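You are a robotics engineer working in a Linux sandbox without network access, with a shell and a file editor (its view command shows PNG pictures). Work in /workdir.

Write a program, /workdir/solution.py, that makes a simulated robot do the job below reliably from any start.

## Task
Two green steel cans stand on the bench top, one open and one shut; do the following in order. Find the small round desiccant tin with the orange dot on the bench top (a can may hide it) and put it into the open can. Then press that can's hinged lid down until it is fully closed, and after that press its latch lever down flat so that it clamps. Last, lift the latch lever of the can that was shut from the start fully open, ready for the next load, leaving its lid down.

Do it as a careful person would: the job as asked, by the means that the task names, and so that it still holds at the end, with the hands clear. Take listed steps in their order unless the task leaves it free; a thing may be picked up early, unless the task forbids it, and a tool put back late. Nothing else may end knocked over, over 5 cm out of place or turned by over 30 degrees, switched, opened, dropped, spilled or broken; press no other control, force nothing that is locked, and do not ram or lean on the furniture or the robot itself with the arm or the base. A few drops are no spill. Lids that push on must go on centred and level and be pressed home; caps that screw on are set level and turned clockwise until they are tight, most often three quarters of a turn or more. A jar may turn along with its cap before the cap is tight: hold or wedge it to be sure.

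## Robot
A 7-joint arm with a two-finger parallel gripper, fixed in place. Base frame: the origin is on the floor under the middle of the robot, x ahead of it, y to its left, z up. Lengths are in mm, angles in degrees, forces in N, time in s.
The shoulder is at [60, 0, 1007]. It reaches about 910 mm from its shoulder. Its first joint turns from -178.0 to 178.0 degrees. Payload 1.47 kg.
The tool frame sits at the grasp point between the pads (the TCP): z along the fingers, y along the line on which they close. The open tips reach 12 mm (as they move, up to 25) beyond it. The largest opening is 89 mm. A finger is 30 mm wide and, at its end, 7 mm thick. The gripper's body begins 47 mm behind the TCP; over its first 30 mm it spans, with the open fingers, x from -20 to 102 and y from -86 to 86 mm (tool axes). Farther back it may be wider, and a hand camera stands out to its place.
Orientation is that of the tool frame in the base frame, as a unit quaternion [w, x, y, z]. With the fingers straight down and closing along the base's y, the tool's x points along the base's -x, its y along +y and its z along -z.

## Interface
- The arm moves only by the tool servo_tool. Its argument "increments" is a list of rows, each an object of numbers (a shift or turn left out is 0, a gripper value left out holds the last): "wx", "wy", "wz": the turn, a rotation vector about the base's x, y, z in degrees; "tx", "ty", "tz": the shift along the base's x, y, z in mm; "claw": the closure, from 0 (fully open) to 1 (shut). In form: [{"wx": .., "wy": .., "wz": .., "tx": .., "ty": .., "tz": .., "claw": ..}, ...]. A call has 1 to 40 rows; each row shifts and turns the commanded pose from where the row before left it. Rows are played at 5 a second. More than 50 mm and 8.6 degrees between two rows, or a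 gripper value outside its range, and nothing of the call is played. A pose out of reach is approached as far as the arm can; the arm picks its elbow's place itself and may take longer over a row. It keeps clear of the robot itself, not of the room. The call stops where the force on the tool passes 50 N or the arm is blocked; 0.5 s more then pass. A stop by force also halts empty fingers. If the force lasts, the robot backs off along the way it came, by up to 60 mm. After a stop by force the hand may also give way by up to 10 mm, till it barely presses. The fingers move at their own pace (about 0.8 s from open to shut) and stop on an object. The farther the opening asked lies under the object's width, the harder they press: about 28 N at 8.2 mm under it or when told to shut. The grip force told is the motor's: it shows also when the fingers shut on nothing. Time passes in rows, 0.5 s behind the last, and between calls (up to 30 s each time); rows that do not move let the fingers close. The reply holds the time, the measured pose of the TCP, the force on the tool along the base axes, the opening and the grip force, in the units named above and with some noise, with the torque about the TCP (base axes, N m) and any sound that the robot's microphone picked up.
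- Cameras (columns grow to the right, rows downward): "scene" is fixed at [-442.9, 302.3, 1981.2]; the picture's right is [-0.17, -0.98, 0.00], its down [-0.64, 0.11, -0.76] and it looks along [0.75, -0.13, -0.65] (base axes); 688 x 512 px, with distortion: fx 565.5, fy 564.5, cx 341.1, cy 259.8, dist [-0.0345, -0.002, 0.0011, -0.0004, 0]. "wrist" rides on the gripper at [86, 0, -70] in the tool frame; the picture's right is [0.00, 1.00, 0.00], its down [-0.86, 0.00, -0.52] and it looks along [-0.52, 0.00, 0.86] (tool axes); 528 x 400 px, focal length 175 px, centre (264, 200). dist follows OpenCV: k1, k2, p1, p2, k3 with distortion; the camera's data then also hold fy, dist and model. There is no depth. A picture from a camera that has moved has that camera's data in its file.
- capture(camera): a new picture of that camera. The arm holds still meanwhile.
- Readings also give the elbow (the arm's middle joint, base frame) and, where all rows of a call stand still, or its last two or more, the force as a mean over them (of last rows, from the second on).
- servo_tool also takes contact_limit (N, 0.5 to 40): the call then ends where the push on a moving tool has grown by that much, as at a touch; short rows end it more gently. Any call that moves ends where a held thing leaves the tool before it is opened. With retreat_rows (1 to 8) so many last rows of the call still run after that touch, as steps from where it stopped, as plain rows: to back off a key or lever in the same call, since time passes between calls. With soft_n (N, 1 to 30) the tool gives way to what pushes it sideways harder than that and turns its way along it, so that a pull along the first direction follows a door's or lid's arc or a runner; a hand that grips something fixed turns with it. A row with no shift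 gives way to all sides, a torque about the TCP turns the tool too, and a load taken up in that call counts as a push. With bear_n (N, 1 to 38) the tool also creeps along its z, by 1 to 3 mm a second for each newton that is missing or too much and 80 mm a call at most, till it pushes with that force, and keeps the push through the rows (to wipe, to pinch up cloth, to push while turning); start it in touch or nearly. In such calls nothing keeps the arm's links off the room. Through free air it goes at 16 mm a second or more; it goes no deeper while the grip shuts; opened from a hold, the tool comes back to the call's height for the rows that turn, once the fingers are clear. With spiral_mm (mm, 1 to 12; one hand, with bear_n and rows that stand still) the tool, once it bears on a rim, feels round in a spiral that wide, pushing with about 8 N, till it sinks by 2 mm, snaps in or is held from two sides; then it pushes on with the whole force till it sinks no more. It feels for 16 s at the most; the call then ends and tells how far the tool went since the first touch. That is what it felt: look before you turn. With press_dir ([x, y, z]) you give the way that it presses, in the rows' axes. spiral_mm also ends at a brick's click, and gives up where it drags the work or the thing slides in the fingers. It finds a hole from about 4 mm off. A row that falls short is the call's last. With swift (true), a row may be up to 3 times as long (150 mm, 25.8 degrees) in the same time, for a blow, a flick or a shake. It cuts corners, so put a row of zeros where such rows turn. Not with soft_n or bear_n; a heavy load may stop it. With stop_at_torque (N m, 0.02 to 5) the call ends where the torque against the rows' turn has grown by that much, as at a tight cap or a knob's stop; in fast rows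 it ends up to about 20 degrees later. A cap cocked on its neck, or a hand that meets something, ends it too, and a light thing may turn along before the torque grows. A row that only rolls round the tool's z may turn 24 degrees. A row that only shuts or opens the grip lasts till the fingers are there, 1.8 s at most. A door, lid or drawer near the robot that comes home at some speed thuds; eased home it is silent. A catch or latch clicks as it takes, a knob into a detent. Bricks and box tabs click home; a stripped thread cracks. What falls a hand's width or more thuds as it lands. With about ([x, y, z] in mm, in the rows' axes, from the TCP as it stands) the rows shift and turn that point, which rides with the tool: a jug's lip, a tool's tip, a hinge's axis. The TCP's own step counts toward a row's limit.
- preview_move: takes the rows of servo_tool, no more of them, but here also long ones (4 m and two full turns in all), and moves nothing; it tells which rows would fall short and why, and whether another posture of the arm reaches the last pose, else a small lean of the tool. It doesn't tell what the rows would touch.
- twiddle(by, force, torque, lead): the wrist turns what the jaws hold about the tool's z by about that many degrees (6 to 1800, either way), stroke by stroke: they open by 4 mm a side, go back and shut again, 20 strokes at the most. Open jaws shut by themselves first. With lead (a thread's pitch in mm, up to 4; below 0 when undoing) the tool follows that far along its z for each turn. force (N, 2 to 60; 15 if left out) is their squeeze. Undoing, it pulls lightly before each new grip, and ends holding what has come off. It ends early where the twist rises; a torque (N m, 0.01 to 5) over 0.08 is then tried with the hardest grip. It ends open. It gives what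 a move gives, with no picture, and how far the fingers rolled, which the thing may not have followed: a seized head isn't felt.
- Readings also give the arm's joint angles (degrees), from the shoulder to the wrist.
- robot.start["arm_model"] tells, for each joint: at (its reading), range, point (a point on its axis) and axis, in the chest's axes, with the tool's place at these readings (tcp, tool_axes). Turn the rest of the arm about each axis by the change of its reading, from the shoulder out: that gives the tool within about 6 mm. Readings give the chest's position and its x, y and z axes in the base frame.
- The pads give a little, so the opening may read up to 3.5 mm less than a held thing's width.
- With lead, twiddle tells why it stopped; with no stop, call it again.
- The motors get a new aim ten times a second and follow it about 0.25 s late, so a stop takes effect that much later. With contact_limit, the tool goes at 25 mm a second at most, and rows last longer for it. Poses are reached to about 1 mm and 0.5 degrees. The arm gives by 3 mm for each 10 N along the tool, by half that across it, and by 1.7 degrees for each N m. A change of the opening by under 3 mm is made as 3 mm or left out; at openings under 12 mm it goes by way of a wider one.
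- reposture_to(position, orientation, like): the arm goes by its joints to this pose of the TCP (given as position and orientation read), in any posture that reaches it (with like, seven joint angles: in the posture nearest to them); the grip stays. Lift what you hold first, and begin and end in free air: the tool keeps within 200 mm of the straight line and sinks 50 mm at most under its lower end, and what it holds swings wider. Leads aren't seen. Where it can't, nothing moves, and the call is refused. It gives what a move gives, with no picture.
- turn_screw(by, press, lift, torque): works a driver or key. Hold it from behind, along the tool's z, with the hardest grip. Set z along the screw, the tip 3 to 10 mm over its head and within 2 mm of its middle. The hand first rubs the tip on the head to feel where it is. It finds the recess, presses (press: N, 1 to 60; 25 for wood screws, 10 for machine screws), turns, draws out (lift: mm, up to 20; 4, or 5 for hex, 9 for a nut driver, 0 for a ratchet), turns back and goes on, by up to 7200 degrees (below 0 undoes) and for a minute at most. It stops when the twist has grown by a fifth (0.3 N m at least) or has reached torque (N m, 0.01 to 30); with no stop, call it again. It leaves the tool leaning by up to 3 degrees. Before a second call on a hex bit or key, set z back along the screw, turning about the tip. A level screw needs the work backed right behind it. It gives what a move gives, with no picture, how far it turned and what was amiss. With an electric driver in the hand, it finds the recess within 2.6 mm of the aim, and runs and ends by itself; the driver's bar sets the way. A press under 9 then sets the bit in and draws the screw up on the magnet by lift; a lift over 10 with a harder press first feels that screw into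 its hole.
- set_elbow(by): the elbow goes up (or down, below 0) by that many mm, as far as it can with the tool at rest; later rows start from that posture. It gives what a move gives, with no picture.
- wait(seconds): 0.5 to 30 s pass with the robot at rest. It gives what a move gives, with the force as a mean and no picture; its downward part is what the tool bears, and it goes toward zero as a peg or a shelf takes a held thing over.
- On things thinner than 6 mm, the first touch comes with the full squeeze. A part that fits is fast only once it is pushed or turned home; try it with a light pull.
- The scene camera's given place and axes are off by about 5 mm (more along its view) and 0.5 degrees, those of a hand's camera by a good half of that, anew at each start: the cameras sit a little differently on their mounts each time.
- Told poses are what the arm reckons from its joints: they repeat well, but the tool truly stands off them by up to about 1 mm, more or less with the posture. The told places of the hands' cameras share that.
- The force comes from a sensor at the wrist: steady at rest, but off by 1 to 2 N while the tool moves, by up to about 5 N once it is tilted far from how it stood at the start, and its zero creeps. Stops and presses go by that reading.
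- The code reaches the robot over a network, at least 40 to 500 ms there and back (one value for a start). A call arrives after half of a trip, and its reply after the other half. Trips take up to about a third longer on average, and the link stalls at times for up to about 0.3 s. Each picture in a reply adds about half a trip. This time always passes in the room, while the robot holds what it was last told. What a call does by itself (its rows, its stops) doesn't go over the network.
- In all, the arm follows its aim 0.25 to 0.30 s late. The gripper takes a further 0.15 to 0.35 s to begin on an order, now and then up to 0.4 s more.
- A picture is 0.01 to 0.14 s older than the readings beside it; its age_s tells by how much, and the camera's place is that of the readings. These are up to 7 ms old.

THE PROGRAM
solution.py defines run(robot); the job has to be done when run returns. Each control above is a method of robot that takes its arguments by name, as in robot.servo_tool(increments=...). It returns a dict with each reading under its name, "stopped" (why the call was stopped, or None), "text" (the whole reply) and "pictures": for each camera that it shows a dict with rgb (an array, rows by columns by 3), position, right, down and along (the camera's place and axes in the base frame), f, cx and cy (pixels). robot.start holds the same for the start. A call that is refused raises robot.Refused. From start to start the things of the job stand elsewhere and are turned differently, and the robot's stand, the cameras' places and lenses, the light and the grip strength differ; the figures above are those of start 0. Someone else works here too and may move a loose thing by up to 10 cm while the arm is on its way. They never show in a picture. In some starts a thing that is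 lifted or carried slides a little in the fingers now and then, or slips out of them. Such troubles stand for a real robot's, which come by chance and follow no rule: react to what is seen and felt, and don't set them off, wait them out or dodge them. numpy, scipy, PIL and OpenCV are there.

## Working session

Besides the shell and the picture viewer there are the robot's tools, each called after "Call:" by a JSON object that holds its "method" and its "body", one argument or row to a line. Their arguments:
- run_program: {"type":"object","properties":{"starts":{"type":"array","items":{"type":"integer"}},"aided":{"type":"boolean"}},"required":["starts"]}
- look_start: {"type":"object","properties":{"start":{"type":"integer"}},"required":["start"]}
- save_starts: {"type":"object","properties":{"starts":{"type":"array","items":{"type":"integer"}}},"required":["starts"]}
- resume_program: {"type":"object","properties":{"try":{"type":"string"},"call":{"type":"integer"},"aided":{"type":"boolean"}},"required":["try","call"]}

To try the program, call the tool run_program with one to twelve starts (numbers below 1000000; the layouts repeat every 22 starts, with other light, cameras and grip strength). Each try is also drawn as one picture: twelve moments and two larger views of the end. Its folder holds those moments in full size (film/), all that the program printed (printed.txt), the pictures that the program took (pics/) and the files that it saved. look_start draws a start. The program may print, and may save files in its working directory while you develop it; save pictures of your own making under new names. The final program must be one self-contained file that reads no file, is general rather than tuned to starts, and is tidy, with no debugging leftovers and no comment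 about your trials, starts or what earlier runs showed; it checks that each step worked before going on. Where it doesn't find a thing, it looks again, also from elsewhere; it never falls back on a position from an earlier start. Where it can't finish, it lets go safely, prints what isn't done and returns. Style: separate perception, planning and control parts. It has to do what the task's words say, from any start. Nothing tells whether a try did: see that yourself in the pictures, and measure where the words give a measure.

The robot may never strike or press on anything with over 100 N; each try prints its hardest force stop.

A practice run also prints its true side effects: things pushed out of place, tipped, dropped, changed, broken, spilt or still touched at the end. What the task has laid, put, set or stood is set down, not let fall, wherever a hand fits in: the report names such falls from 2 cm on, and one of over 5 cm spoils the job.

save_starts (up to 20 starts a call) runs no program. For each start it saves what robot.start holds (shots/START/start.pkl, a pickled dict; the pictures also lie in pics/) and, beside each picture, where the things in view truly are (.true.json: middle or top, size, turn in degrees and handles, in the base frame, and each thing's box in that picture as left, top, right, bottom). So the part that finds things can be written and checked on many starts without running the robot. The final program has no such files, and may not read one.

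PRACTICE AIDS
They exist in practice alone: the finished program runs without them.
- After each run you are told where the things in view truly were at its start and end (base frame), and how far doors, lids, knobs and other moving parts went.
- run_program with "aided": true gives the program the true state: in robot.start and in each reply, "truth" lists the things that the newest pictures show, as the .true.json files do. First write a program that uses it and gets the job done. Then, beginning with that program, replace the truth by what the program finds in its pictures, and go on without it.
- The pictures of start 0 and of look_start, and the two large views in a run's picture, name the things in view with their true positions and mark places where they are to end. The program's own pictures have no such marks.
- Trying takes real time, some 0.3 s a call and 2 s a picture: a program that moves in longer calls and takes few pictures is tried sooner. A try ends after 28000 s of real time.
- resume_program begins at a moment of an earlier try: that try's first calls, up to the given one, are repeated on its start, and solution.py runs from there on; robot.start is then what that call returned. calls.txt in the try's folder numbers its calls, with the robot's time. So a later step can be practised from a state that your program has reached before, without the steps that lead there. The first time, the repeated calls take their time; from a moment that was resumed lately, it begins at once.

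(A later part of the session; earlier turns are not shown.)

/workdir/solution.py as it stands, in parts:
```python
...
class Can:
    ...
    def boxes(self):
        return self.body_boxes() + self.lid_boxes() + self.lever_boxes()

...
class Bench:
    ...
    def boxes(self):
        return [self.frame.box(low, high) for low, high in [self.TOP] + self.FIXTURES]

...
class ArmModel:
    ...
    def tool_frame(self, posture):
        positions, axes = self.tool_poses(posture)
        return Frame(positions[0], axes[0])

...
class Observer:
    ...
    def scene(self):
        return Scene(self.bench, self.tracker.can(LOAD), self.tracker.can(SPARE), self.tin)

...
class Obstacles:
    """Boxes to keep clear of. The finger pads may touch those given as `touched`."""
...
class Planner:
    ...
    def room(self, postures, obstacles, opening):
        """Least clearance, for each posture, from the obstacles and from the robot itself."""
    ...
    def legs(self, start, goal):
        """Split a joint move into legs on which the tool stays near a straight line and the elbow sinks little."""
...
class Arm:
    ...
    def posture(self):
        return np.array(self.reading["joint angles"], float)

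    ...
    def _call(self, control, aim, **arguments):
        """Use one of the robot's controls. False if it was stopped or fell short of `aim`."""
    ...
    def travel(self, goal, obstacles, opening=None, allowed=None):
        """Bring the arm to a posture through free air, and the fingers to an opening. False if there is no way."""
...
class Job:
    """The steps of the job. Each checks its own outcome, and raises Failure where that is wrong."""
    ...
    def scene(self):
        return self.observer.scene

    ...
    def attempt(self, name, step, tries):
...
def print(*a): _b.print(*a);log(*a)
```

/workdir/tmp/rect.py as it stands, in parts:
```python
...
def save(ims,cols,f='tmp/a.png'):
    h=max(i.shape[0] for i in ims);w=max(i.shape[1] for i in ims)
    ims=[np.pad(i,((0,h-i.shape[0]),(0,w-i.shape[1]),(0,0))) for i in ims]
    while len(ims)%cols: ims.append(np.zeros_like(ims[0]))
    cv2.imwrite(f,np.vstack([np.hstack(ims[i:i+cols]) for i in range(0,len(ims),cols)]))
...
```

```bash
cd /workdir && cat src/20_view.py src/22_cans.py src/24_track.py
```

```text
# ======================================================================================
# Perception
# ======================================================================================

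def entry_depths(origins, directions, halves):
    """Where rays enter a box that is centred on the origin of their axes; infinite if they miss."""
    near, far = np.float32(0), np.float32(np.inf)
    for k in range(3):
        inverse = 1 / np.where(np.abs(directions[..., k]) < 1e-6, np.float32(1e-6), directions[..., k])
        middle, reach = -origins[..., k] * inverse, np.float32(halves[k]) * np.abs(inverse)
        near, far = np.maximum(near, middle - reach), np.minimum(far, middle + reach)
    return np.where(near < far, near, np.float32(np.inf))


def first_hits(origin, directions, boxes):
    """Distance along each ray to the nearest of the boxes."""
    depths = np.full(directions.shape[:-1], np.inf)
    for box in boxes:
        depths = np.minimum(depths, entry_depths((origin - box.centre) @ box.axes, directions @ box.axes, box.half))
    return depths


def in_sight(origin, points, boxes, tolerance=6.0):
    """Whether no box stands between a viewpoint and each of the points."""
    distances = np.linalg.norm(points - origin, axis=-1)
    return first_hits(origin, (points - origin) / distances[..., None], boxes) > distances - tolerance


def sample(image, pixels):
    """Bilinear values of an image at an array of (column, row) places."""
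    places = np.asarray(pixels, np.float32).reshape(-1, 2)[:, ::-1].T
    return ndimage.map_coordinates(image, places, order=1, mode="nearest").reshape(np.shape(pixels)[:-1])


class View:
    """One picture with its camera, and the places in it where the robot hides the room."""
    MASK_STEP = 4

    def __init__(self, name, picture, model, posture, opening, white=None):
        """`white` is the colour of light grey in this camera; if not given it is taken from the picture."""
        self.name = name
        self.told = self.camera = camera_pose(picture)
        self.focal = np.array([picture["f"], picture.get("fy", picture["f"])], float)
        self.centre = np.array([picture["cx"], picture["cy"]], float)
        self.distortion = np.array(picture.get("dist", np.zeros(5)), float)
        self.size = np.array(picture["rgb"].shape[1::-1])
        self.free = self._free_of_robot(model, posture, opening)
        self.white = self._light_grey(picture["rgb"]) if white is None else white
        self.rgb = (picture["rgb"] / self.white).astype(np.float32)
        self.grey = cv2.GaussianBlur(self.rgb.mean(2), (0, 0), 0.7)
        self.paint = self._paint()
        self.darkness = np.maximum(self.paint, np.tanh((0.36 - self.grey) / 0.08))

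    def project(self, points, camera=None):
        """Pixels of points; those behind the camera or far off its axis come out beyond the picture."""
        local = (camera or self.camera).local(points)
        depth = np.maximum(local[..., 2], np.linalg.norm(local[..., :2], axis=-1) / 2.5 + 1e-6)
        x, y = local[..., 0] / depth, local[..., 1] / depth
        k1, k2, p1, p2, k3 = self.distortion
        r2 = x * x + y * y
        limited = np.minimum(r2, 2.0)
        scale = 1 + limited * (k1 + limited * (k2 + limited * k3))
        bent = np.stack([x * scale + 2 * p1 * x * y + p2 * (r2 + 2 * x * x),
                         y * scale + 2 * p2 * x * y + p1 * (r2 + 2 * y * y)], -1)
        return bent * self.focal + self.centre

    def rays(self, pixels):
        """Unit directions through pixels."""
        plane = ((np.asarray(pixels, float) - self.centre) / self.focal).reshape(-1, 1, 2)
        if self.distortion.any() and len(plane):
            plane = cv2.undistortPoints(plane, np.eye(3), self.distortion)
        local = np.concatenate([plane[:, 0], np.ones((len(plane), 1))], 1)
        return unit(local @ self.camera.axes.T).reshape(np.shape(pixels)[:-1] + (3,))

    def grid(self, step):
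        columns, rows = (np.arange(step / 2 - 0.5, extent, step) for extent in self.size)
        return np.stack(np.meshgrid(columns, rows), -1)

    def shows(self, pixels, border=2):
        """Whether pixels lie in the picture and clear of the robot."""
        inside = ((pixels > border) & (pixels < self.size - 1 - border)).all(-1)
        cells = np.where(inside[..., None], pixels + 0.5, 0).astype(int) // self.MASK_STEP
        return inside & self.free[cells[..., 1], cells[..., 0]]

    def _free_of_robot(self, model, posture, opening):
        rays, origin = self.rays(self.grid(self.MASK_STEP)).astype(np.float32), self.camera.origin
        offsets = model.spheres(posture, opening)[0] - origin
        distances = np.linalg.norm(offsets, axis=1)
        radii = model.radii + 2 + 0.008 * distances
        apart = distances > radii + 15
        limits = np.sqrt(distances[apart] ** 2 - radii[apart] ** 2)
        hidden = (rays @ offsets[apart].T.astype(np.float32) > limits).any(-1)
        boxes = [BASE.box(low, high) for low, high in model.STAND]
        boxes += [model.tool_frame(posture).box(low, high) for low, high in model.hand_outline(opening)]
        hidden |= np.isfinite(first_hits(origin, rays, boxes))
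        return ~ndimage.binary_dilation(hidden)

    def _light_grey(self, rgb):
        pixels = rgb[self.MASK_STEP // 2::self.MASK_STEP, self.MASK_STEP // 2::self.MASK_STEP][self.free] + 1.0
        brightness = pixels.mean(1)
        level = np.percentile(brightness, 80)
        light = pixels[(brightness > 0.7 * level) & (brightness <= max(level, 245))]
        return level * np.median(light / light.mean(1, keepdims=True), axis=0)

    def _paint(self):
        """How much each pixel looks like the cans' dark green paint, from -1 to 1."""
        red, green, blue = cv2.split(cv2.GaussianBlur(self.rgb, (0, 0), 1.6))
        odds = (2.7 - 13 * np.maximum((red + green + blue) / 3, 0.18)
                + 240 * np.clip(green - (red + blue) / 2, 0, 0.03) - 42 * np.maximum(red - blue, 0))
        return np.tanh(odds / 2)


class CanSearch:
    """Finds cans roughly, by how well their outlines cover the green paint in some views."""
    REGION = BASE.box((0, -750, BENCH_TOP), (1050, 950, BENCH_TOP + 560))

    def __init__(self, views):
        self.views, self.bundles, paint, dark = views, [], [], []
        self.random = np.random.default_rng(0)
        for view in views:
            step, weight = (9, 0.5) if view.name == "wrist" else (view.focal[0] / 65, 1.0)
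            pixels = view.grid(step).reshape(-1, 2)
            rays = view.rays(pixels)
            keep = view.shows(pixels) & np.isfinite(first_hits(view.camera.origin, rays, [self.REGION]))
            self.bundles.append((view.camera.origin, rays[keep].astype(np.float32)))
            for values, image in ((paint, view.paint), (dark, view.darkness)):
                values.append(weight * sample(cv2.GaussianBlur(image, (0, 0), step / 4), pixels[keep]))
        self.paint, self.dark = np.concatenate(paint), np.concatenate(dark)

    def _hits(self, boxes, places):
        """Which rays meet the boxes of a can at the origin, when it is put at each of the places."""
        turns = Rotation.from_rotvec(np.radians(places[:, 2:]) * UP).as_matrix()
        spin = turns[:1] if np.ptp(places[:, 2]) == 0 else turns
        parts = []
        for origin, rays in self.bundles:
            local = np.einsum("ni,nij->nj", origin - places * [1, 1, 0], turns)
            hit = np.zeros((len(places), len(rays)), bool)
            for box in boxes:
                start = ((local - box.centre) @ box.axes).astype(np.float32)[:, None]
                hit |= np.isfinite(entry_depths(start, rays @ (spin @ box.axes).astype(np.float32), box.half))
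            parts.append(hit)
        return np.hstack(parts)

    def _cover(self, can, places):
        """The rays that meet the body, and those that meet only the lid, whose inside is black."""
        model = can.moved_to((0, 0, 0))
        block = model.frame.box((-Can.HALF_LENGTH, -Can.HALF_WIDTH, 0), (Can.HALF_LENGTH, Can.HALF_WIDTH, 186))
        body = self._hits([block], places)
        lid = self._hits(model.lid_boxes()[:1] + model.lever_boxes()[:1], places) if can.lid else np.zeros_like(body)
        return body, lid & ~body

    def unexplained(self, can):
        """The rays that pass a can."""
        if can is None:
            return np.ones(len(self.paint), bool)
        body, lid = self._cover(can, can.place[None])
        return ~(body | lid)[0]

    def scores(self, can, places, beside=None):
        """How much is explained by the can at each of the places, over what the can `beside` explains."""
        body, lid = self._cover(can, np.atleast_2d(places))
        left = self.unexplained(beside)
        return body @ (self.paint * left) + lid @ (self.dark * left)

    def polish(self, can, beside, spread=16.0):
        """Move a can to the best place nearby."""
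        place = can.place
        for scale in spread * 0.65 ** np.arange(5):
            places = np.vstack([place, place + self.random.normal(size=(30, 3)) * [scale, scale, scale / 2.5]])
            place = places[np.argmax(self.scores(can, places, beside))]
        return can.moved_to(place)

    def best_place(self, can, beside, low=(100, -650), high=(950, 850), yaws=range(0, 180, 15)):
        """The best place within a region for a can of this shape, or None if no paint is seen there."""
        spots = np.stack(np.meshgrid(*(np.arange(a, b, 25.0) for a, b in zip(low, high))), -1).reshape(-1, 2)
        if beside is not None:
            spots = spots[np.linalg.norm(spots - beside.place[:2], axis=1) > 2 * Can.HALF_WIDTH]
        column = np.stack([np.c_[spots, np.full(len(spots), BENCH_TOP + z)] for z in (40, 90, 140)])
        votes = []
        for view in self.views:
            pixels = view.project(column)
            shown = view.shows(pixels)
            votes.append((sample(view.paint, pixels) * shown).sum(0) / np.maximum(shown.sum(0), 1))
        spots = spots[(np.min(votes, 0) > -0.6) & (np.max(votes, 0) > 0.1)]
        if not len(spots):
            return None
        grids = [np.c_[spots, np.full(len(spots), yaw)] for yaw in yaws]
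        scores = np.concatenate([self.scores(can, places, beside) for places in grids])
        return self.polish(can.moved_to(np.vstack(grids)[np.argmax(scores)]), beside) if scores.max() > 10 else None

    def pairs(self, earlier):
        """Readings of the views as (score, can, shut can or None); the `earlier` pairs compete as well."""
        first = self.best_place(Can(0, 0, 0), None)
        if first is None:
            return []
        second = self.best_place(Can(0, 0, 0), first)
        readings = [(first, second)] + earlier
        for body, other in ((first, second), (second, first)):
            if body is not None:
                opened = replace(body, lid=Can.LID_OPEN, lever=Can.LEVER_OPEN)
                for yaw in (body.yaw, body.yaw + 180):
                    found = self.best_place(opened, other, body.place[:2] - 100, body.place[:2] + 101,
                                            yaw + np.arange(-45, 46, 15))
                    readings += [(found, other)] if found else []
        ranked = []
        for can, shut in readings:
            shut = shut and self.polish(shut, can)
            can = self.polish(can, shut, 8.0)
            score = self.scores(can, can.place, shut)[0] + (self.scores(shut, shut.place)[0] if shut else 0)
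            ranked.append((float(score), can, shut))
        return ranked


GLARE = 0.42  # pixels by which a light background eats into a dark outline


def box_edges(box, spacing, margin):
    """Points along the twelve edges of a box, and the direction of the edge at each."""
    points, directions = [], []
    for k in range(3):
        run = box.half[k] - margin
        if run > 0:
            steps = np.linspace(-run, run, int(2 * run / spacing) + 2)[:, None] * np.eye(3)[k]
            for signs in ((1, 1), (1, -1), (-1, 1), (-1, -1)):
                points.append(steps + np.insert(signs, k, 0) * box.half)
                directions.append(np.tile(np.eye(3)[k], (len(steps), 1)))
    return np.vstack(points) @ box.axes.T + box.centre, np.vstack(directions) @ box.axes.T


@dataclass
class Edges:
    """Points of a can's outline in one view, and where the picture has its edge near each."""
    points: np.ndarray
    normals: np.ndarray
    found: np.ndarray
    offsets: np.ndarray
    slop: np.ndarray
    bare: np.ndarray

    @property
    def agreeing(self):
        return np.abs(self.offsets) < 1.0 + self.slop

    @property
    def support(self):
        return int(self.agreeing.sum() - self.bare.sum())


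def find_edges(view, can, boxes, screens, reach, spacing=9.0):
    """Match the outline of some of a can's boxes with dark-to-light edges up to `reach` mm from it.

    `screens` are other things, which may hide the outline.
    """
    origin = view.camera.origin
    points, directions = map(np.vstack, zip(*(box_edges(box, spacing, 5.0) for box in boxes)))
    pixels = view.project(points)
    keep = view.shows(pixels, 4)
    points, directions, pixels = points[keep], directions[keep], pixels[keep]
    normals = unit(view.project(points + directions) - pixels + 1e-9)[:, ::-1] * [1, -1]
    own = can.outline_boxes()

    def covered(offset):
        return np.isfinite(first_hits(origin, view.rays(pixels + offset * normals), own))

    normals *= np.where(covered(0.2), -1, 1)[:, None]
    keep = ~covered(0.2) & ~covered(2.5) & covered(-0.2) & covered(-1.2) & in_sight(origin, points, screens)
    keep &= view.shows(pixels + 3 * normals) & view.shows(pixels - 3 * normals)
    points, pixels, normals = points[keep], pixels[keep], normals[keep]

    scale = view.focal[0] / view.camera.local(points)[:, 2]
    steps = np.arange(-26.0, 26.1, 0.5)
    track = pixels[:, None] + steps[:, None] * normals[:, None]
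    profile = sample(view.grey, track)
    rise = np.roll(profile, -2, 1) - np.roll(profile, 2, 1)
    inner = np.roll(profile, 4, 1)
    peak = (rise >= np.roll(rise, 1, 1)) & (rise > np.roll(rise, -1, 1))
    limit = np.minimum(reach * scale + 1.5, 23)[:, None]
    dark = sample(view.darkness, track)
    painted = (inner < 0.62) & (np.roll(dark, 5, 1) + np.roll(dark, 9, 1) > -0.3)
    fit = peak & painted & (np.abs(steps) < limit) & view.shows(track)
    strength = np.where(fit, rise / (inner + 0.15), 0)
    best = np.argmax(np.minimum(strength, 0.8) * np.exp(-0.5 * (steps / limit) ** 2), axis=1)
    rows = np.arange(len(points))
    before, here, after = (rise[rows, (best + k) % len(steps)] for k in (-1, 0, 1))
    offsets = steps[best] + 0.25 * (before - after) / np.minimum(before - 2 * here + after, -1e-9)
    offsets = np.where(strength[rows, best] > 0.14, offsets + GLARE, np.nan)
    bare = dark[:, (steps < -1.9) & (steps > -6)].min(1) < -0.5
    return Edges(can.frame.local(points), normals, pixels + offsets[:, None] * normals, offsets, 0.8 * scale, bare)


class Tracker:
    """Holds the places of the two cans and the mounting errors of the cameras, and refines them by edges."""
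    CANS = (slice(0, 3), slice(3, 6))
    CAMERAS = {"wrist": slice(6, 12), "scene": slice(12, 18)}
    ROUGH, DRIFT = np.array([15.0, 15.0, 5.0]), np.array([0.8, 0.8, 0.2])

    def __init__(self, cans):
        self.shapes = list(cans)
        self.state = np.r_[cans[0].place, cans[1].place, np.zeros(12)]
        spreads = np.r_[self.ROUGH, self.ROUGH, [3, 3, 3], [0.35] * 3, [5, 5, 10], [0.5] * 3]
        self.covariance = np.diag(spreads ** 2)

    def can(self, index, state=None):
        return self.shapes[index].moved_to((self.state if state is None else state)[self.CANS[index]])

    def camera(self, view, state=None):
        error = (self.state if state is None else state)[self.CAMERAS[view.name]]
        return view.told.child(error[:3], turn(error[3:], 1))

    def doubt(self, index):
        """How far, in mm, the ends of a can may be from where they are thought to be."""
        x, y, yaw = np.diag(self.covariance)[self.CANS[index]]
        return float(np.sqrt(x + y + yaw * np.radians(Can.HALF_LENGTH) ** 2))

    def put(self, index, can):
        """Forget where a can was, and take a rough new place for it."""
        part = self.CANS[index]
        self.shapes[index], self.state[part] = can, can.place
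        self.covariance[part], self.covariance[:, part] = 0, 0
        self.covariance[part, part] = np.diag(self.ROUGH ** 2)

    def loosen(self, index):
        """Allow for a can having been nudged."""
        part = self.CANS[index]
        self.covariance[part, part] += np.diag((4 * self.DRIFT) ** 2)

    def edges(self, view, index, fixtures, reach):
        view.camera = self.camera(view)
        can = self.can(index)
        return find_edges(view, can, can.outline_boxes()[:4], fixtures + self.can(1 - index).outline_boxes(), reach)

    def refine(self, views, fixtures):
        """Take in new views. Returns, for each can, how many points of its outline they bear out."""
        self.covariance[:6, :6] += np.diag(np.tile(self.DRIFT, 2) ** 2)
        prior, firmness = self.state.copy(), np.linalg.inv(self.covariance)
        reaches = (20, 12, 6, 3, 2) if max(self.doubt(0), self.doubt(1)) > 8 else (9, 5, 2)
        for reach in reaches:
            matches = [(view, index, self.edges(view, index, fixtures, reach)) for view in views for index in (0, 1)]
            matches = [match for match in matches if np.isfinite(match[2].offsets).sum() > 5]
            information = firmness
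            for _ in range(3 if matches else 0):
                errors = self._errors(matches, self.state)
                slopes = np.column_stack([self._errors(matches, self.state + step) - errors
                                          for step in np.eye(18) * 0.01]) / 0.01
                weights = self._weights(matches) / (1 + (errors / (0.5 * reach)) ** 2)
                information = firmness + slopes.T @ (weights[:, None] * slopes)
                self.state = self.state - np.linalg.solve(
                    information, slopes.T @ (weights * errors) + firmness @ (self.state - prior))
        self.covariance = np.linalg.inv(information)
        return [sum(self.edges(view, index, fixtures, 2).support for view in views) for index in (0, 1)]

    def _errors(self, matches, state):
        """How far each found edge is off the outline, in standard deviations."""
        errors = []
        for view, index, edges in matches:
            pixels = view.project(self.can(index, state).frame.point(edges.points), self.camera(view, state))
            error = ((pixels - edges.found) * edges.normals).sum(1) / np.hypot(0.6, edges.slop)
            errors.append(error[np.isfinite(edges.offsets)])
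        return np.concatenate(errors)

    @staticmethod
    def _weights(matches):
        """Neighbouring points err alike, so that each outline only counts as a few of them."""
        weights = []
        for view, _, edges in matches:
            count = np.isfinite(edges.offsets).sum()
            weights.append(np.full(count, min(0.4, (25 if view.name == "wrist" else 12) / count)))
        return np.concatenate(weights)
```

```bash
cd /workdir && cat src/26_tin.py src/28_observer.py; sed -n 50,66p src/35_strokes.py; cat mk.sh; cat dev/dbg.py; ls runs | tail -8
```

```text
def level_picture(view, centre, span, step):
    """A view redrawn on the level plane through `centre`. Returns the plane's points and their colours."""
    offsets = np.arange(-span, span + 1, step)
    plane = centre + np.stack(np.broadcast_arrays(offsets[:, None], offsets[None], 0.0), -1)
    pixels = view.project(plane).astype(np.float32)
    return plane, cv2.remap(view.rgb, pixels[..., 0], pixels[..., 1], cv2.INTER_LINEAR)


def ring_offsets(radius, count):
    angles = np.linspace(0, 2 * np.pi, count, endpoint=False)
    return radius * np.column_stack([np.cos(angles), np.sin(angles)])


def find_dots(view, centre, span):
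    """Orange dots in a ring of grey, as (strength, place), on the level plane through `centre`."""
    step = 2.0
    plane, colours = level_picture(view, centre, span, step)
    red, green, blue = cv2.split(cv2.GaussianBlur(colours, (0, 0), 2.5 / step))
    total = red + green + blue + 0.1
    warmth, redness = (red - blue) / total, (red - green) / total
    dots = []
    for peak in np.argwhere((warmth == ndimage.maximum_filter(warmth, 9)) & (warmth > 0.06) & (red - blue > 0.04)):
        here, ring = tuple(peak), (peak + ring_offsets(21 / step, 12))[:, ::-1]
        ring_warmth = sample(warmth, ring)
        rise, unevenness = warmth[here] - np.median(ring_warmth), np.ptp(ring_warmth)
        if rise < 0.08 or unevenness > 0.4 * rise or abs(np.median(ring_warmth)) > 0.07:
            continue
        hue = (redness[here] - np.median(sample(redness, ring))) / rise
        near = tuple(slice(max(k - 8, 0), k + 9) for k in peak)
        share = np.clip(5 * (warmth[near] - warmth[here]) / rise + 3, 0, 1)
        diameter = 2 * step * np.sqrt(share.sum() / np.pi)
        if 0.33 < hue < 0.8 and 11 < diameter < 26 and np.median(sample(total, ring)) > 0.45 * total[here]:
            dots.append((float(rise - 2 * unevenness), np.average(plane[near].reshape(-1, 3), 0, share.ravel())))
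    return dots


def find_discs(view, centre, span):
    """Plain grey discs of the tin's size, as (strength, place): an upturned tin shows no dot.

    The tin is lighter or warmer than its ground, so that the tone rises towards its middle all round its edge.
    """
    step, ways = 2.0, ring_offsets(1.0, 32).astype(np.float32)
    plane, colours = level_picture(view, centre, span, step)
    red, green, blue = cv2.split(cv2.GaussianBlur(colours, (0, 0), 2.0 / step))
    total = red + green + blue + 0.15
    warmth = (red - blue) / total
    slope_x, slope_y = np.gradient(np.log(total) + 5 * warmth, step)
    steepness = np.hypot(slope_x, slope_y) + 0.0015
    roundness = np.zeros_like(total)
    for x, y in ways:
        facing = np.maximum(-(x * slope_x + y * slope_y) - 2.5 * np.abs(x * slope_y - y * slope_x), 0) / steepness
        for radius, weight in ((TIN_RADIUS, 1), (TIN_RADIUS - 8, -0.5), (TIN_RADIUS + 9, -0.5)):
            shift = np.c_[np.eye(2), np.array([y, x]) * -radius / step]
            roundness += weight / len(ways) * cv2.warpAffine(facing, shift, facing.shape[::-1])
    discs = []
    for peak in np.argwhere((roundness == ndimage.maximum_filter(roundness, 15)) & (roundness > 0.31)):
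        here, near = tuple(peak), tuple(slice(max(k - 3, 0), k + 4) for k in peak)
        share = np.maximum(roundness[near] - 0.8 * roundness[here], 0)
        if abs(np.median(sample(warmth, (peak + ways * 20 / step)[:, ::-1]))) < 0.07:
            discs.append((float(roundness[here]), np.average(plane[near].reshape(-1, 3), 0, share.ravel())))
    return discs


class Observer:
    """Turns pictures into a Scene, and keeps that up to date."""
    OPEN_BONUS, CLOSE_CALL = 15.0, 45.0

    def __init__(self, model):
        self.model, self.whites = model, {}
        self.tracker = self.bench = self.tin = None
        self.tin_may_be_upturned = False

    def view(self, name, picture, posture, opening):
        view = View(name, picture, self.model, posture, opening, self.whites.get(name))
        self.whites[name] = view.white
        if self.tracker:
            view.camera = self.tracker.camera(view)
        return view

    @property
    def scene(self):
        return Scene(self.bench, self.tracker.can(LOAD), self.tracker.can(SPARE), self.tin)

    def assume(self, index, **angles):
        """Take note of a new angle of a can's lid or lever; the hand may have nudged the can meanwhile."""
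        self.tracker.shapes[index] = replace(self.tracker.shapes[index], **angles)
        self.tracker.loosen(index)

    def turn_round(self, index):
        """Take note that a shut can has its latch at the other end."""
        self.tracker.state[self.tracker.CANS[index]] += [0, 0, 180]

    def find_cans(self, views):
        """Start afresh from these views. Returns every can that they may show, on any likely reading."""
        earlier = [self.scene.cans] if self.tracker else []
        readings = [(score + self.OPEN_BONUS * bool(can.lid), can, shut)
                    for score, can, shut in CanSearch(views).pairs(earlier)]
        readings.sort(key=lambda reading: -reading[0])
        self.tracker = None
        if readings and readings[0][2]:
            _, can, shut = readings[0]
            roles = [(can, shut)] if can.lid else [(can, shut), (shut, can)]
            pairs = [(load, replace(spare, yaw=spare.yaw + half)) for load, spare in roles for half in (0, 180)]
            self.tracker = Tracker(max(pairs, key=lambda pair: self._trays_seen(views, Bench(pair[1]))))
            self.tracker.refine(views, Bench(self.tracker.can(SPARE)).boxes())
            self.bench = Bench(self.tracker.can(SPARE))
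        return [can for score, *cans in readings if score > readings[0][0] - self.CLOSE_CALL for can in cans if can]

    @staticmethod
    def _trays_seen(views, bench):
        """How well the views show brass where this bench would have its trays; its front must face the robot."""
        votes = 0.0
        for view in views:
            pixels = view.project(bench.tray_tops())
            red, blue = (sample(view.rgb[..., k], pixels[view.shows(pixels)]) for k in (0, 2))
            votes += np.sum(red > 1.35 * blue + 0.03)
        return votes + 20 * (bench.frame.local(np.zeros(3))[0] < 0)

    def follow_cans(self, views):
        """Refine the places of the cans, and find them again if they were moved. True if one was."""
        fixtures, search, moved = self.bench.boxes(), CanSearch(views), False
        staying = deepcopy(self.tracker).refine(views, fixtures)
        for index in (LOAD, SPARE):
            can, other = self.tracker.can(index), self.tracker.can(1 - index)
            rough = search.best_place(can, other, can.place[:2] - 125, can.place[:2] + 126,
                                      can.yaw + np.arange(-30, 31, 15))
            rivals = []
            for guess in [rough or can] + [replace(can, yaw=can.yaw + twist) for twist in (-7, 0, 7)]:
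                tracker = deepcopy(self.tracker)
                tracker.put(index, guess)
                rivals.append((tracker.refine(views, fixtures)[index], tracker.can(index)))
            support, found = max(rivals, key=lambda rival: rival[0])
            near = np.linalg.norm(found.frame.origin - can.frame.origin) < 25  # may be a neighbour's edge
            if support > staying[index] + 0.2 * abs(staying[index]) + (40 if near else 20):
                self.tracker.put(index, found)
                moved = True
        self.tracker.refine(views, fixtures)
        bench = Bench(self.tracker.can(SPARE))
        if (self.bench.has_in_place(self.tracker.can(SPARE))
                or self._trays_seen(views, bench) > self._trays_seen(views, self.bench) + 15):
            self.bench = bench
        return moved

    def likeliest_lever(self, views, index, cans):
        """Which of these guesses at a can has its lever where the views show an outline."""
        screens = self.bench.boxes() + self.tracker.can(1 - index).outline_boxes()

        def support(can):
            edges = [find_edges(view, can, can.outline_boxes()[4:], screens, 2, 3.0) for view in views]
            return sum(np.where(part.agreeing, 1, -0.6).sum() for part in edges)

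        return max(cans, key=support)

    def find_tin(self, views, near=None, span=900.0, decoys=()):
        """Look for the tin on the bench top or on the open can's floor. True if it was seen."""
        centre = np.r_[(600.0, 0.0) if near is None else near[:2], BENCH_TOP + TIN_HEIGHT]
        screens = self.scene.boxes()

        def seen_by(detect, cameras):
            return [(strength, np.linalg.norm(place - view.camera.origin), place)
                    for view in cameras for strength, place in detect(view, centre, span)
                    if self.bench.holds(place, -100) and in_sight(view.camera.origin, place[None], screens)[0]
                    and all(np.linalg.norm(place - decoy) > 50 for decoy in decoys)]

        sightings = seen_by(find_dots, views)
        if not sightings and self.tin_may_be_upturned:
            sightings = seen_by(find_discs, [view for view in views if view.name == "wrist"])
        if sightings:
            clearest = max(sightings, key=lambda sighting: sighting[0])[2]
            same = [sighting for sighting in sightings if np.linalg.norm(sighting[2] - clearest) < 50]
            self.tin = min(same, key=lambda sighting: sighting[1])[2]
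        return bool(sightings)

    def hiding_places(self):
        """A grid of the places within reach where the tin may lie."""
        spots = np.stack(np.meshgrid(np.arange(-300, 1000, 30.0), np.arange(-900, 901, 30.0),
                                     [BENCH_TOP + TIN_HEIGHT]), -1).reshape(-1, 3)
        spots = spots[self.bench.holds(spots) & (np.linalg.norm(spots - self.model.shoulder, axis=1) < 950)]
        return spots[Obstacles(self.scene.boxes()[1:]).distances(spots).min(1) > TIN_RADIUS - 8]

    def unseen(self, views, spots):
        """Those of the spots where none of the views would have shown the whole tin."""
        rings = spots[:, None] + np.c_[ring_offsets(TIN_RADIUS - 10, 4), np.zeros(4)]
        seen = np.zeros(len(spots), bool)
        least_detail = 0.36 if self.tin_may_be_upturned else 0.17  # pixels to the mm
        for view in views:
            origin = view.camera.origin
            sharp = view.focal[0] * (origin[2] - spots[:, 2]) / ((spots - origin) ** 2).sum(1) > least_detail
            seen |= sharp & (view.shows(view.project(rings)) & in_sight(origin, rings, self.scene.boxes())).all(1)
        return spots[~seen]


class Look(Stroke):
    """Hold the hand's camera so that it sees as many as it can of some points round a target."""
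    DRAWS, LEAST_ROOM, AMPLE_ROOM, OPENING = 120, 15.0, 40.0, ArmModel.OPEN

    def __init__(self, model, boxes, screens, points, target, distance, elevation=(45, 88), azimuth=(-180, 180)):
        """The arm keeps clear of `boxes`; `screens` block the view. The ranges place the camera about the target."""
        self.RANGES = dict(distance=distance, elevation=elevation, azimuth=azimuth, roll=(-180, 180), dip=(5, 35))
        self.mount, self.obstacles, self.screens = model.camera, Obstacles(boxes), screens
        self.points, self.target = points, target

    def camera(self, variant):
        aimed = leaning(variant.azimuth, 90 - variant.elevation, variant.roll)
        return Frame(self.target - aimed[:, 2] * variant.distance, aimed @ turn([-1, 0, 0], variant.dip))

    def penalty(self, variant):
        """Points count as seen in the part of the picture above the fingers."""
        camera = self.camera(variant)
#!/bin/sh
cd /workdir
if [ "$1" = final ]; then cat src/*.py > solution.py; else cat src/*.py dev/dbg.py dev/trace.py > solution.py; fi
python3 -m py_compile solution.py
# ---- development helpers
import time as _time
np.set_printoptions(precision=1,suppress=True,linewidth=170)
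import builtins as _b
def log(*a):
    with open('trace.txt','a') as f: _b.print(*a,file=f)
class Spy:
    def __init__(s,robot,verbose=True): s.r=robot;s.start=robot.start;s.Refused=robot.Refused;s.truth=robot.start.get('truth');s.v=verbose;s.n=0;s.bad=0;s.known={};s.keep(s.truth)
    def keep(s,T):
        if not T: return
        s.truth=T
    def __getattr__(s,name):
        f=getattr(s.r,name)
        def call(**k):
            try: r=f(**k)
            except s.r.Refused as e:
                log('REFUSED',name,e,np.array(k.get('like',[])).round());s.bad+=1;raise
            s.n+=1;s.keep(r.get('truth'))
            if 'position' in r and s.v:
                extra=''
                if name=='reposture_to':
                    dq=np.abs(np.array(r['joint angles'])-k['like']).max();extra=' dq %.0f'%dq
                    if dq>10 or r['stopped']: extra+=' like %s to %s %s'%tuple(np.round(k[a],n).tolist() for a,n in(('like',1),('position',1),('orientation',4)))
                snd=[l[:60] for l in r['text'].split('\n') if l.split(':')[0] not in ('time','position','orientation','ft_force','torque','opening','grasp_force','joint angles','elbow','chest position','chest axes','mean force',"joints allow a turn about the tool's z of")]
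                log(f"#{s.n} {name[:5]} t{r['time']:.0f}",np.array(r['position']),'F',np.array(r['ft_force']),'op',r['opening'],r['grasp_force'],'q',np.array(r['joint angles']).round().astype(int).tolist(),extra,snd or '',
                      [t['now'] for t in (s.truth or []) if t['name'].startswith('can l')])
            return r
        return call
def true_things(T):
    out={}
    for t in T:
        if 'desiccant' in t['name']: out['tin']=np.array(t['centre'])
    lids=[t for t in T if t['name']=='can lid'];levers=[t for t in T if t['name']=='can latch']
    for t in T:
        if t['name'].startswith('waiting') and 'centre' in t:
            yaw=t['yaw']+90;u=turn(UP,yaw)[:,0];c=np.array(t['centre'])-4.5*u
            lid=[l for l in lids if np.linalg.norm(np.array(l['pivot'][:2])-(c-150.5*u)[:2])<20]
            can=Can(c[0],c[1],yaw,lid[0]['now'] if lid else 103.)
            lev=[l for l in levers if np.linalg.norm(np.array(l['pivot'])-can.lever_frame.origin)<20]
            out['open']=replace(can,lever=lev[0]['now'] if lev else 70.)
    for l in levers:
        if 'open' in out and np.linalg.norm(np.array(l['pivot'])-out['open'].lever_frame.origin)<20: continue
        if l['pivot'][2]>1100: continue
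        u=np.cross(UP,unit(l['axis']));c=np.array(l['pivot'])-155*u
        out['shut']=Can(c[0],c[1],np.degrees(np.arctan2(u[1],u[0])),0,l['now'])
    return out
def true_bench(shut): return Bench(shut)
025_start18
025_start2
026_start1
026_start14
026_start17
026_start20
026_start6
027_start6
```

```bash
cd /workdir && grep -h "repos" runs/*/trace.txt | awk '{for(i=1;i<=NF;i++) if($i=="dq" && $(i+1)>8) print}' | cut -c1-260 | tail -40; grep -c "repos" runs/*/trace.txt | awk -F: '{s+=$2} END {print s}'; grep -h REFUSED runs/*/trace.txt | cut -c1-250 | tail -20
```

```text
#36 repos t67 [ 222.6   41.4 1342.7] F [ 0.8  0.5 -0.9] op 61.6 0.0 q [13, -66, -29, 125, 47, 94, -82]  dq 57  [103.0, 70.0, -0.0]
#37 repos t68 [ 221.9   41.8 1324.9] F [ 0.7  0.3 -0.6] op 61.6 0.1 q [12, -66, -28, 125, 43, 95, -81]  dq 28  [103.0, 70.0, -0.0]
#38 repos t70 [ 227.5   35.4 1323.7] F [ 0.7  0.2 -1.1] op 61.6 0.0 q [9, -54, -35, 125, 56, 109, -93]  dq 55  [103.0, 70.0, -0.0]
#39 repos t71 [ 202.1   16.6 1323.4] F [ 0.6  0.3 -1.2] op 61.6 0.1 q [12, -53, -38, 120, 52, 116, -88]  dq 25  [103.0, 70.0, -0.0]
#40 repos t72 [ 227.4   35.6 1323.4] F [ 0.7  0.5 -1.4] op 61.6 0.1 q [10, -54, -36, 126, 56, 109, -93]  dq 54  [103.0, 70.0, -0.0]
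#41 repos t73 [ 224.9   49.4 1295.9] F [ 0.5  0.4 -0.8] op 61.6 0.0 q [6, -55, -31, 126, 50, 109, -90]  dq 31  [103.0, 70.0, -0.0]
#21 repos t33 [ 597.1   17.1 1519.2] F [-0.2  0.2 -0.3] op 88.8 0.1 q [-1, 1, -6, 53, 25, 66, -2]  dq 15  []
#149 repos t193 [ 452.2  459.3 1172.3] F [ 0.4  0.1 -0.6] op 88.8 0.1 q [44, 6, 0, 86, 18, 63, 31]  dq 10  []
#168 repos t218 [ 587.5 -224.8 1579.9] F [ 0.1 -0.5 -0.5] op 88.8 0.1 q [-27, 15, 29, 36, -60, 64, -53]  dq 10  []
#169 repos t219 [ 678.5 -189.8 1473.5] F [-0.2 -0.5  0.1] op 88.8 0.1 q [-26, 20, 31, 42, -52, 63, -41]  dq 9  []
#25 repos t47 [ 398.1  325.8 1137.6] F [ 0.2 -0.3 -0.6] op 50.1 25.4 q [14, 0, 30, 89, 0, 92, 91]  dq 9  [103.0, 70.0, -0.0, -0.0]
#76 repos t148 [ 357.   240.  1163.5] F [-0.2  0.1  0. ] op 0.0 22.8 q [103, 68, -138, 96, 57, 129, -25]  dq 10  [-0.0, 47.1, -0.0, -0.0]
#77 repos t149 [ 351.1  245.  1147.5] F [-0.1 -0.2  0.1] op 0.0 22.4 q [104, 70, -137, 98, 56, 129, -15]  dq 11  [-0.0, 47.1, -0.0, -0.0]
#31 repos t71 [ 360.1  305.4 1381.4] F [-0.8  0.5 -0.9] op 62.0 0.0 q [58, 1, 24, 87, -89, 119, -87]  dq 11  [103.0, 70.0, -0.0, -0.0]
#34 repos t74 [ 540.4  -15.2 1658.9] F [-0.1  1.   0. ] op 62.1 0.0 q [111, -47, -64, 76, -59, -18, 89]  dq 12  [103.0, 70.0, -0.0]
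#9 repos t22 [ 463.6  150.9 1373.5] F [-0.1  0.  -0.1] op 72.0 0.0 q [22, 2, 11, 50, -20, 110, 12]  dq 18  [103.0, 70.0, -0.0]
#10 repos t24 [ 495.7   31.8 1527.8] F [ 0.1  0.3 -0.4] op 72.0 0.0 q [18, 1, 7, 39, -36, 94, 18]  dq 9  [103.0, 70.0, -0.0]
#26 repos t54 [ 507.1   99.3 1460.5] F [ 0.1 -0.7 -1. ] op 51.2 22.2 q [-37, -3, 39, 49, 17, 92, 51]  dq 13  [103.0, 70.0, -0.0]
#49 repos t103 [ 399.6   42.  1394.4] F [ 0.9 -0.6 -1.2] op 62.1 0.0 q [-58, 3, 26, 72, 80, 136, -64]  dq 16  [103.0, 70.0, -0.0]
#9 repos t19 [ 280.8  479.7 1314.2] F [ 0.8 -1.3 -0.5] op 88.7 0.2 q [84, 1, -10, 69, -20, 84, 52]  dq 15  []
#45 repos t88 [ 417.1  274.1 1145. ] F [-0.5 -0.3 -0.2] op 58.0 0.0 q [-28, 61, 120, 82, -43, 115, -102]  dq 10  []
#46 repos t90 [ 420.5  243.3 1170.2] F [ 0.3  0.  -1.3] op 58.0 0.0 q [-36, 66, 120, 81, -30, 111, -92]  dq 12  []
#47 repos t91 [ 423.5  223.2 1188.7] F [ 0.3 -0.3 -1.6] op 58.0 0.1 q [-40, 68, 120, 80, -23, 109, -88]  dq 13  []
#48 repos t92 [ 427.8  199.1 1209.3] F [ 0.2  0.  -1.9] op 58.0 0.1 q [-55, 30, 85, 79, 22, 110, -116]  dq 53  []
#51 repos t95 [ 421.6  192.3 1250.4] F [ 0.4 -0.4 -2.1] op 58.0 0.1 q [-56, 37, 93, 76, 22, 110, -106]  dq 11  []
#52 repos t96 [ 421.4  179.6 1269.4] F [ 0.2 -0.2 -2. ] op 58.0 0.1 q [-58, 38, 94, 74, 24, 110, -104]  dq 18  []
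#55 repos t99 [ 439.   177.  1301.5] F [ 0.6 -0.4 -2.4] op 58.0 0.1 q [-60, 37, 88, 76, 38, 108, -104]  dq 16  []
#9 repos t18 [ 455.4 -225.2 1290.7] F [ 0.  -0.1 -0.1] op 88.8 0.1 q [40, 2, -65, 65, -11, 104, -48]  dq 10  []
#4 repos t11 [ 527.7  269.1 1484.9] F [-0.1 -0.3 -0.1] op 88.9 0.1 q [52, -2, -12, 61, -25, 65, 64]  dq 17  []
#5 repos t12 [ 346.3  448.6 1509.1] F [-0.1 -0.1 -0.3] op 88.9 0.0 q [62, -6, 7, 68, -40, 59, 72]  dq 9  []
#6 repos t14 [ 262.4  493.8 1186.9] F [-0.6 -0.7 -0.2] op 88.9 0.0 q [66, 1, 18, 91, -41, 80, 87]  dq 19  []
#51 repos t92 [ 557.7  226.6 1241.6] F [-0.7 -0.2 -0.4] op 88.9 0.1 q [37, 2, -10, 78, -7, 78, 12]  dq 9  [103.0, 70.0, -0.0]
#4 repos t10 [ 299.5  320.7 1343. ] F [ 0.2 -0.6  0. ] op 88.8 0.2 q [76, 0, 1, 60, -39, 118, -46]  dq 9  [103.0, 70.0, -0.0, -0.0]
#34 repos t60 [721.5 174.8 997.9] F [-0.3  0.4 -0.3] op 52.0 27.9 q [24, 60, -49, 29, 48, 100, 88]  dq 24 ['the upper arm leant on something, up to 27 N', 'stops so far: 1', 'stopped: the arm was blocked (upper arm on something outside'] [103.0, 70.0, -0.0]
#37 repos t64 [ 637.3  126.7 1415.8] F [ 0.3 -0.3  0.1] op 88.8 0.1 q [29, 0, -31, 75, 54, 59, -116]  dq 11 like [40.4, -0.2, -42.0, 75.0, 54.0, 59.2, -115.7] to [637.1, 123.7, 1417.0] [0.0623, 0.4972, 0.6546, 0.5661]  [103.0, 70.0, -0.0]
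#38 repos t66 [ 541.9  245.9 1109.3] F [0.  0.3 0.1] op 88.8 0.0 q [36, 1, -19, 100, 28, 69, -122]  dq 11 like [46.4, 0.5, -29.6, 100.2, 28.4, 68.4, -121.5] to [541.0, 246.3, 1108.4] [-0.069, 0.4061, 0.8786, 0.2417]  [103.0, 70.0, -0.0]
#247 repos t408 [ 591.2   26.6 1483.4] F [ 0.4 -0.6 -0.1] op 88.8 0.0 q [32, 9, -33, 40, -3, 81, -94]  dq 9  [103.0, 70.0, -0.0]
#252 repos t418 [ 470.7 -227.3 1225.9] F [ 0.8  0.2 -0.3] op 88.8 0.1 q [5, -2, -48, 81, 28, 97, -80]  dq 10  [103.0, 70.0, -0.0]
#253 repos t419 [ 466.8 -160.8 1223.8] F [0.4 0.2 0.2] op 88.8 0.1 q [10, 0, -42, 75, 18, 106, -85]  dq 17 like [27.1, 0.2, -59.3, 75.4, 18.1, 106.3, -84.7] to [467.2, -161.0, 1223.5] [-0.0917, 0.8678, 0.4737, 0.1192]  [103.0, 70.0, -0.0]
#284 repos t471 [ 606.1 -245.7 1432.6] F [ 0.5 -0.8  0. ] op 88.8 0.0 q [-13, -3, -16, 77, 27, 44, -5]  dq 10 like [-23.5, -2.6, -6.0, 76.3, 28.0, 45.0, -5.4] to [605.1, -245.9, 1434.2] [-0.0769, 0.8032, -0.2341, 0.5423]  [103.0, 70.0, -0.0]
1289
REFUSED reposture_to it found no way there; nothing moved [ -5. -69. -13. 128.  25.  92. -44.]
REFUSED reposture_to it found no way there; nothing moved [  95.   76. -142.   96.   63.  138.   29.]
REFUSED reposture_to it found no way there; nothing moved [  77.   14.   21.   90. -109.  129.  -94.]
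REFUSED reposture_to it found no way there; nothing moved [116. -24. -69.  93. -20.  96. 111.]
REFUSED reposture_to it found no way there; nothing moved [-69. -22.  59.  49.  33. 100.  69.]
REFUSED reposture_to it found no way there; nothing moved [ -2.   3.  25.  44. -16.  76.  -9.]
REFUSED reposture_to it found no way there; nothing moved [ -6.   7. -31. 105. 107. 117.  82.]
REFUSED reposture_to it found no way there; nothing moved [-14.  -1. -26.  93.  81. 120.  27.]
REFUSED reposture_to it found no way there; nothing moved [ -6.   7. -31. 105. 107. 117.  82.]
```

```bash
cd /workdir && cat dev/trace.py; cat tmp/probe3.py; grep -n -B6 -A3 "leant" runs/026_start6/trace.txt | cut -c1-260
```

```text
# ---- development tracing (not part of the final program)
def _wrap(cls,name,after):
    f=getattr(cls,name)
    def g(self,*a,**k):
        t=_time.process_time();r=f(self,*a,**k);after(self,r,a,_time.process_time()-t);return r
    setattr(cls,name,g)
def _pl(p): return ' '.join((type(p.stroke).__name__,' '.join('%s=%.0f'%(a[:5],b) for a,b in vars(p.variant).items()),'room %.1f score %.0f'%(p.room,p.score),str(p.posture.round().astype(int).tolist()))) if p else None
def _cans(o):
    if not o.tracker: return None
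    return ' '.join('%s lid %.0f +-%.1f'%(o.tracker.can(i).place,o.tracker.can(i).lid,o.tracker.doubt(i)) for i in(0,1))+' cam %s'%o.tracker.state[6:9]
_wrap(Planner,'plans',lambda s,r,a,t:log('  plans',len(r),'%.1fs'%t,_pl(r[0] if r else None)))
_wrap(Planner,'adjust',lambda s,r,a,t:log('  adjust',_pl(r)))
_wrap(Planner,'route',lambda s,r,a,t:(r is None or t>2) and log('  route',r and len(r),'%.1fs'%t))
_wrap(Observer,'find_cans',lambda s,r,a,t:log('  find_cans','%.1fs'%t,len(r),_cans(s)))
_wrap(Observer,'follow_cans',lambda s,r,a,t:log('  follow','%.1fs'%t,'MOVED' if r else '',_cans(s)))
_wrap(Observer,'find_tin',lambda s,r,a,t:log('  find_tin',r,s.tin))
_wrap(Observer,'likeliest_lever',lambda s,r,a,t:log('  lever',a[1],r.lever,r.yaw))
import pickle as _pickle
_REC=[];_SPY=[None];_count={'wrist':0,'scene':0}
_view=Observer.view
def _v(self,name,picture,posture,opening):
    v=_view(self,name,picture,posture,opening);v.rec=(name,_count[name],posture,opening,v.white);_count[name]+=1;return v
Observer.view=_v
_follow=Observer.follow_cans
def _f(self,views):
    t=self.tracker
    _REC.append(dict(views=[v.rec for v in views],state=t.state.copy(),cov=t.covariance.copy(),shapes=[tuple(map(float,(c.x,c.y,c.yaw,c.lid,c.lever))) for c in t.shapes],bench=(self.bench.frame.origin,self.bench.frame.axes),truth=_SPY[0].truth))
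    return _follow(self,views)
Observer.follow_cans=_f
_run=run
def run(robot):
    spy=_SPY[0]=Spy(robot);_run(spy);print('refused',spy.bad)
    _pickle.dump((_REC,{k:v for k,v in robot.start.items() if k!='pictures'}),open('rec.pkl','wb'))
def print(*a): _b.print(*a);log(*a)
_place=Job.place_tin;_drops=[0]
def _p(self):
    if _drops[0]<2 and not self.observer.__dict__.get('flipped'):
        _drops[0]+=1;arm=self.arm;p=arm.pose;r=self.planner.random;sc=self.scene
        for k in range(600):
            A=turn(UP,r.uniform(-60,60))@turn(p.axes[:,1],r.choice([-1,1])*r.uniform(15,50))@p.axes
            pos=np.r_[sc.tin[:2]+r.normal(size=2)*k/3,1100]
            q,good=self.model.solve([arm.posture],pos[None],A[None],30)
            if good[0] and self.planner.slack(q)[0]>6 and self.planner.room(q,Obstacles(sc.boxes()),52)[0]>15 and sc.bench.holds(pos,110) and Obstacles(sc.boxes()[1:]).distances(np.r_[pos[:2],925][None]).min()>60 and arm.travel(q[0],Obstacles(sc.boxes())):
                arm.grip(72);arm.picture('wrist');_count['wrist']+=1
                t=[t for t in _SPY[0].truth if 'desiccant' in t['name']];print('dropped',t and (t[0]['centre'],t[0].get('tilt')))
                self.observer.flipped=bool(t and t[0].get('tilt',0)>90)
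                raise Failure('test drop')
    _place(self)
Job.place_tin=_p
def _co(self):
    self.attempt('find',self.find_cans,2);print('loaded',self.attempt('load',self.load_tin,7))
Job.carry_out=_co
36-  find_tin True [740.3 215.8 894. ]
37-  adjust PickTin headi=82 lean=-19 room 3.7 score 18 [30, 55, -50, 48, 58, 89, 93]
38-#30 servo t50 [736.6 190.9 974.6] F [ 0.   0.3 -0.2] op 72.0 0.0 q [30, 55, -50, 48, 58, 89, 93]   [103.0, 70.0, -0.0]
39-#31 servo t54 [740.6 214.5 908.8] F [-0.2  0.1 -0.2] op 72.0 0.1 q [34, 58, -48, 54, 59, 81, 91]   [103.0, 70.0, -0.0]
40-#32 servo t56 [740.5 214.5 908.6] F [0.  0.2 0.1] op 52.0 28.0 q [34, 58, -48, 54, 59, 81, 91]   [103.0, 70.0, -0.0]
41-#33 servo t58 [737.9 197.8 955.7] F [ 0.   0.3 -0.6] op 52.0 28.1 q [31, 55, -48, 50, 57, 86, 92]   [103.0, 70.0, -0.0]
42:#34 repos t60 [721.5 174.8 997.9] F [-0.3  0.4 -0.3] op 52.0 27.9 q [24, 60, -49, 29, 48, 100, 88]  dq 24 ['the upper arm leant on something, up to 27 N', 'stops so far: 1', 'stopped: the arm was blocked (upper arm on something outside'] [103.0, 70.0, -0.0]
43-While load: the arm was stopped on its way: the arm was blocked (upper arm on something outside); the commanded pose is now the measured one
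44-#35 repos t63 [ 603.6  179.7 1100.1] F [-0.3  0.7 -0.3] op 52.0 27.8 q [31, 40, -49, 48, 50, 116, 56]  dq 2 ['stops so far: 1'] [103.0, 70.0, -0.0]
45-#36 servo t64 [ 604.4  179.3 1100.1] F [0.  0.3 0.1] op 71.6 0.0 q [31, 40, -49, 48, 50, 116, 56]  ['heard: thud', 'stops so far: 1'] [103.0, 70.0, -0.0]
```

```bash
cd /workdir && ls runs/026_start6; sed -n 28,38p runs/026_start6/calls.txt | cut -c1-400; grep -l "dq 53" runs/*/trace.txt; grep -h -B8 -A3 "dq 53" runs/*/trace.txt | cut -c1-200
```

```text
calls.txt
film
film.png
pics
printed.txt
rec.pkl
solution.py
trace.txt
28 47.7 s capture
29 47.8 s capture
30 50.5 s servo_tool
31 53.9 s servo_tool
32 55.9 s servo_tool
33 57.7 s servo_tool
34 60.2 s reposture_to
35 62.7 s reposture_to
36 64.2 s servo_tool
37 64.3 s capture
38 64.4 s capture
runs/021_start18/trace.txt
#41 servo t78 [410.7 290.  911.5] F [0.  0.1 0.5] op 58.0 0.0 q [-28, 90, 113, 117, -78, 112, -101]   []
#42 servo t84 [ 417.   296.  1138.2] F [0.1 0.  0.1] op 58.0 0.1 q [-14, 65, 126, 81, -64, 128, -108]   []
  follow 2.2s  [440.9 316.7  41.3] lid 103 +-0.7 [ 440.   580.  -135.1] lid 0 +-0.9 cam [-2.1  1.6  1.6]
  find_tin True [411.9 289.6 894. ]
  plans 309 1.1s LowerLid side=-1 camer=-1 radiu=276 first=17 last=-17 tilt=3 room 13.0 score 74 [-48, 87, 148, 80, -13, 106, -47]
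#45 repos t88 [ 417.1  274.1 1145. ] F [-0.5 -0.3 -0.2] op 58.0 0.0 q [-28, 61, 120, 82, -43, 115, -102]  dq 10  []
#46 repos t90 [ 420.5  243.3 1170.2] F [ 0.3  0.  -1.3] op 58.0 0.0 q [-36, 66, 120, 81, -30, 111, -92]  dq 12  []
#47 repos t91 [ 423.5  223.2 1188.7] F [ 0.3 -0.3 -1.6] op 58.0 0.1 q [-40, 68, 120, 80, -23, 109, -88]  dq 13  []
#48 repos t92 [ 427.8  199.1 1209.3] F [ 0.2  0.  -1.9] op 58.0 0.1 q [-55, 30, 85, 79, 22, 110, -116]  dq 53  []
#49 repos t93 [ 424.6  201.1 1220. ] F [ 0.6 -0.2 -2. ] op 58.0 0.0 q [-55, 37, 92, 78, 18, 108, -109]  dq 0  []
#50 repos t94 [ 422.6  199.4 1233.9] F [ 0.3  0.1 -2. ] op 58.0 0.0 q [-55, 37, 92, 76, 20, 110, -107]  dq 6  []
#51 repos t95 [ 421.6  192.3 1250.4] F [ 0.4 -0.4 -2.1] op 58.0 0.1 q [-56, 37, 93, 76, 22, 110, -106]  dq 11  []
```

```bash
cd /workdir && cat > tmp/probe4.py <<'EOF'
def _co(self):
    self.attempt('find',self.find_cans,2)
    arm=self.arm;r=np.random.default_rng(int(arm.posture[0]*100)%1000);O=Obstacles(self.scene.boxes())
    q0=np.array([-120,45,-48,50,57,86,92.])
    print(arm.travel(q0,O));out=[]
    lo=np.array([-150,10,-110,35,-120,20,-160.]);hi=np.array([-95,70,110,75,120,130,160.])
    for k in range(350):
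        q=arm.posture
        if q[3]<20:
            g=q.copy();g[3]=50;g[1]=40
        else:
            g=np.clip(q+r.normal(size=7)*[10,12,20,15,25,20,30],lo,hi)
            if self.planner.room(np.linspace(q,g,6),O,88).min()<30: continue
            g=self.planner.legs(q,g)[0]
        pose=self.model.tool_frame(g);x,y,z,w=Rotation.from_matrix(pose.axes).as_quat().tolist()
        b=arm.reading
        arm._call("reposture_to",pose,position=pose.origin.tolist(),orientation=[w,x,y,z],like=g.tolist())
        out.append(np.r_[q,g,arm.posture,arm.reading is b])
    np.save('moves.npy',np.array(out))
Job.carry_out=_co
EOF
./mk.sh && cat tmp/probe4.py >> solution.py
```

```text
(no output)
```

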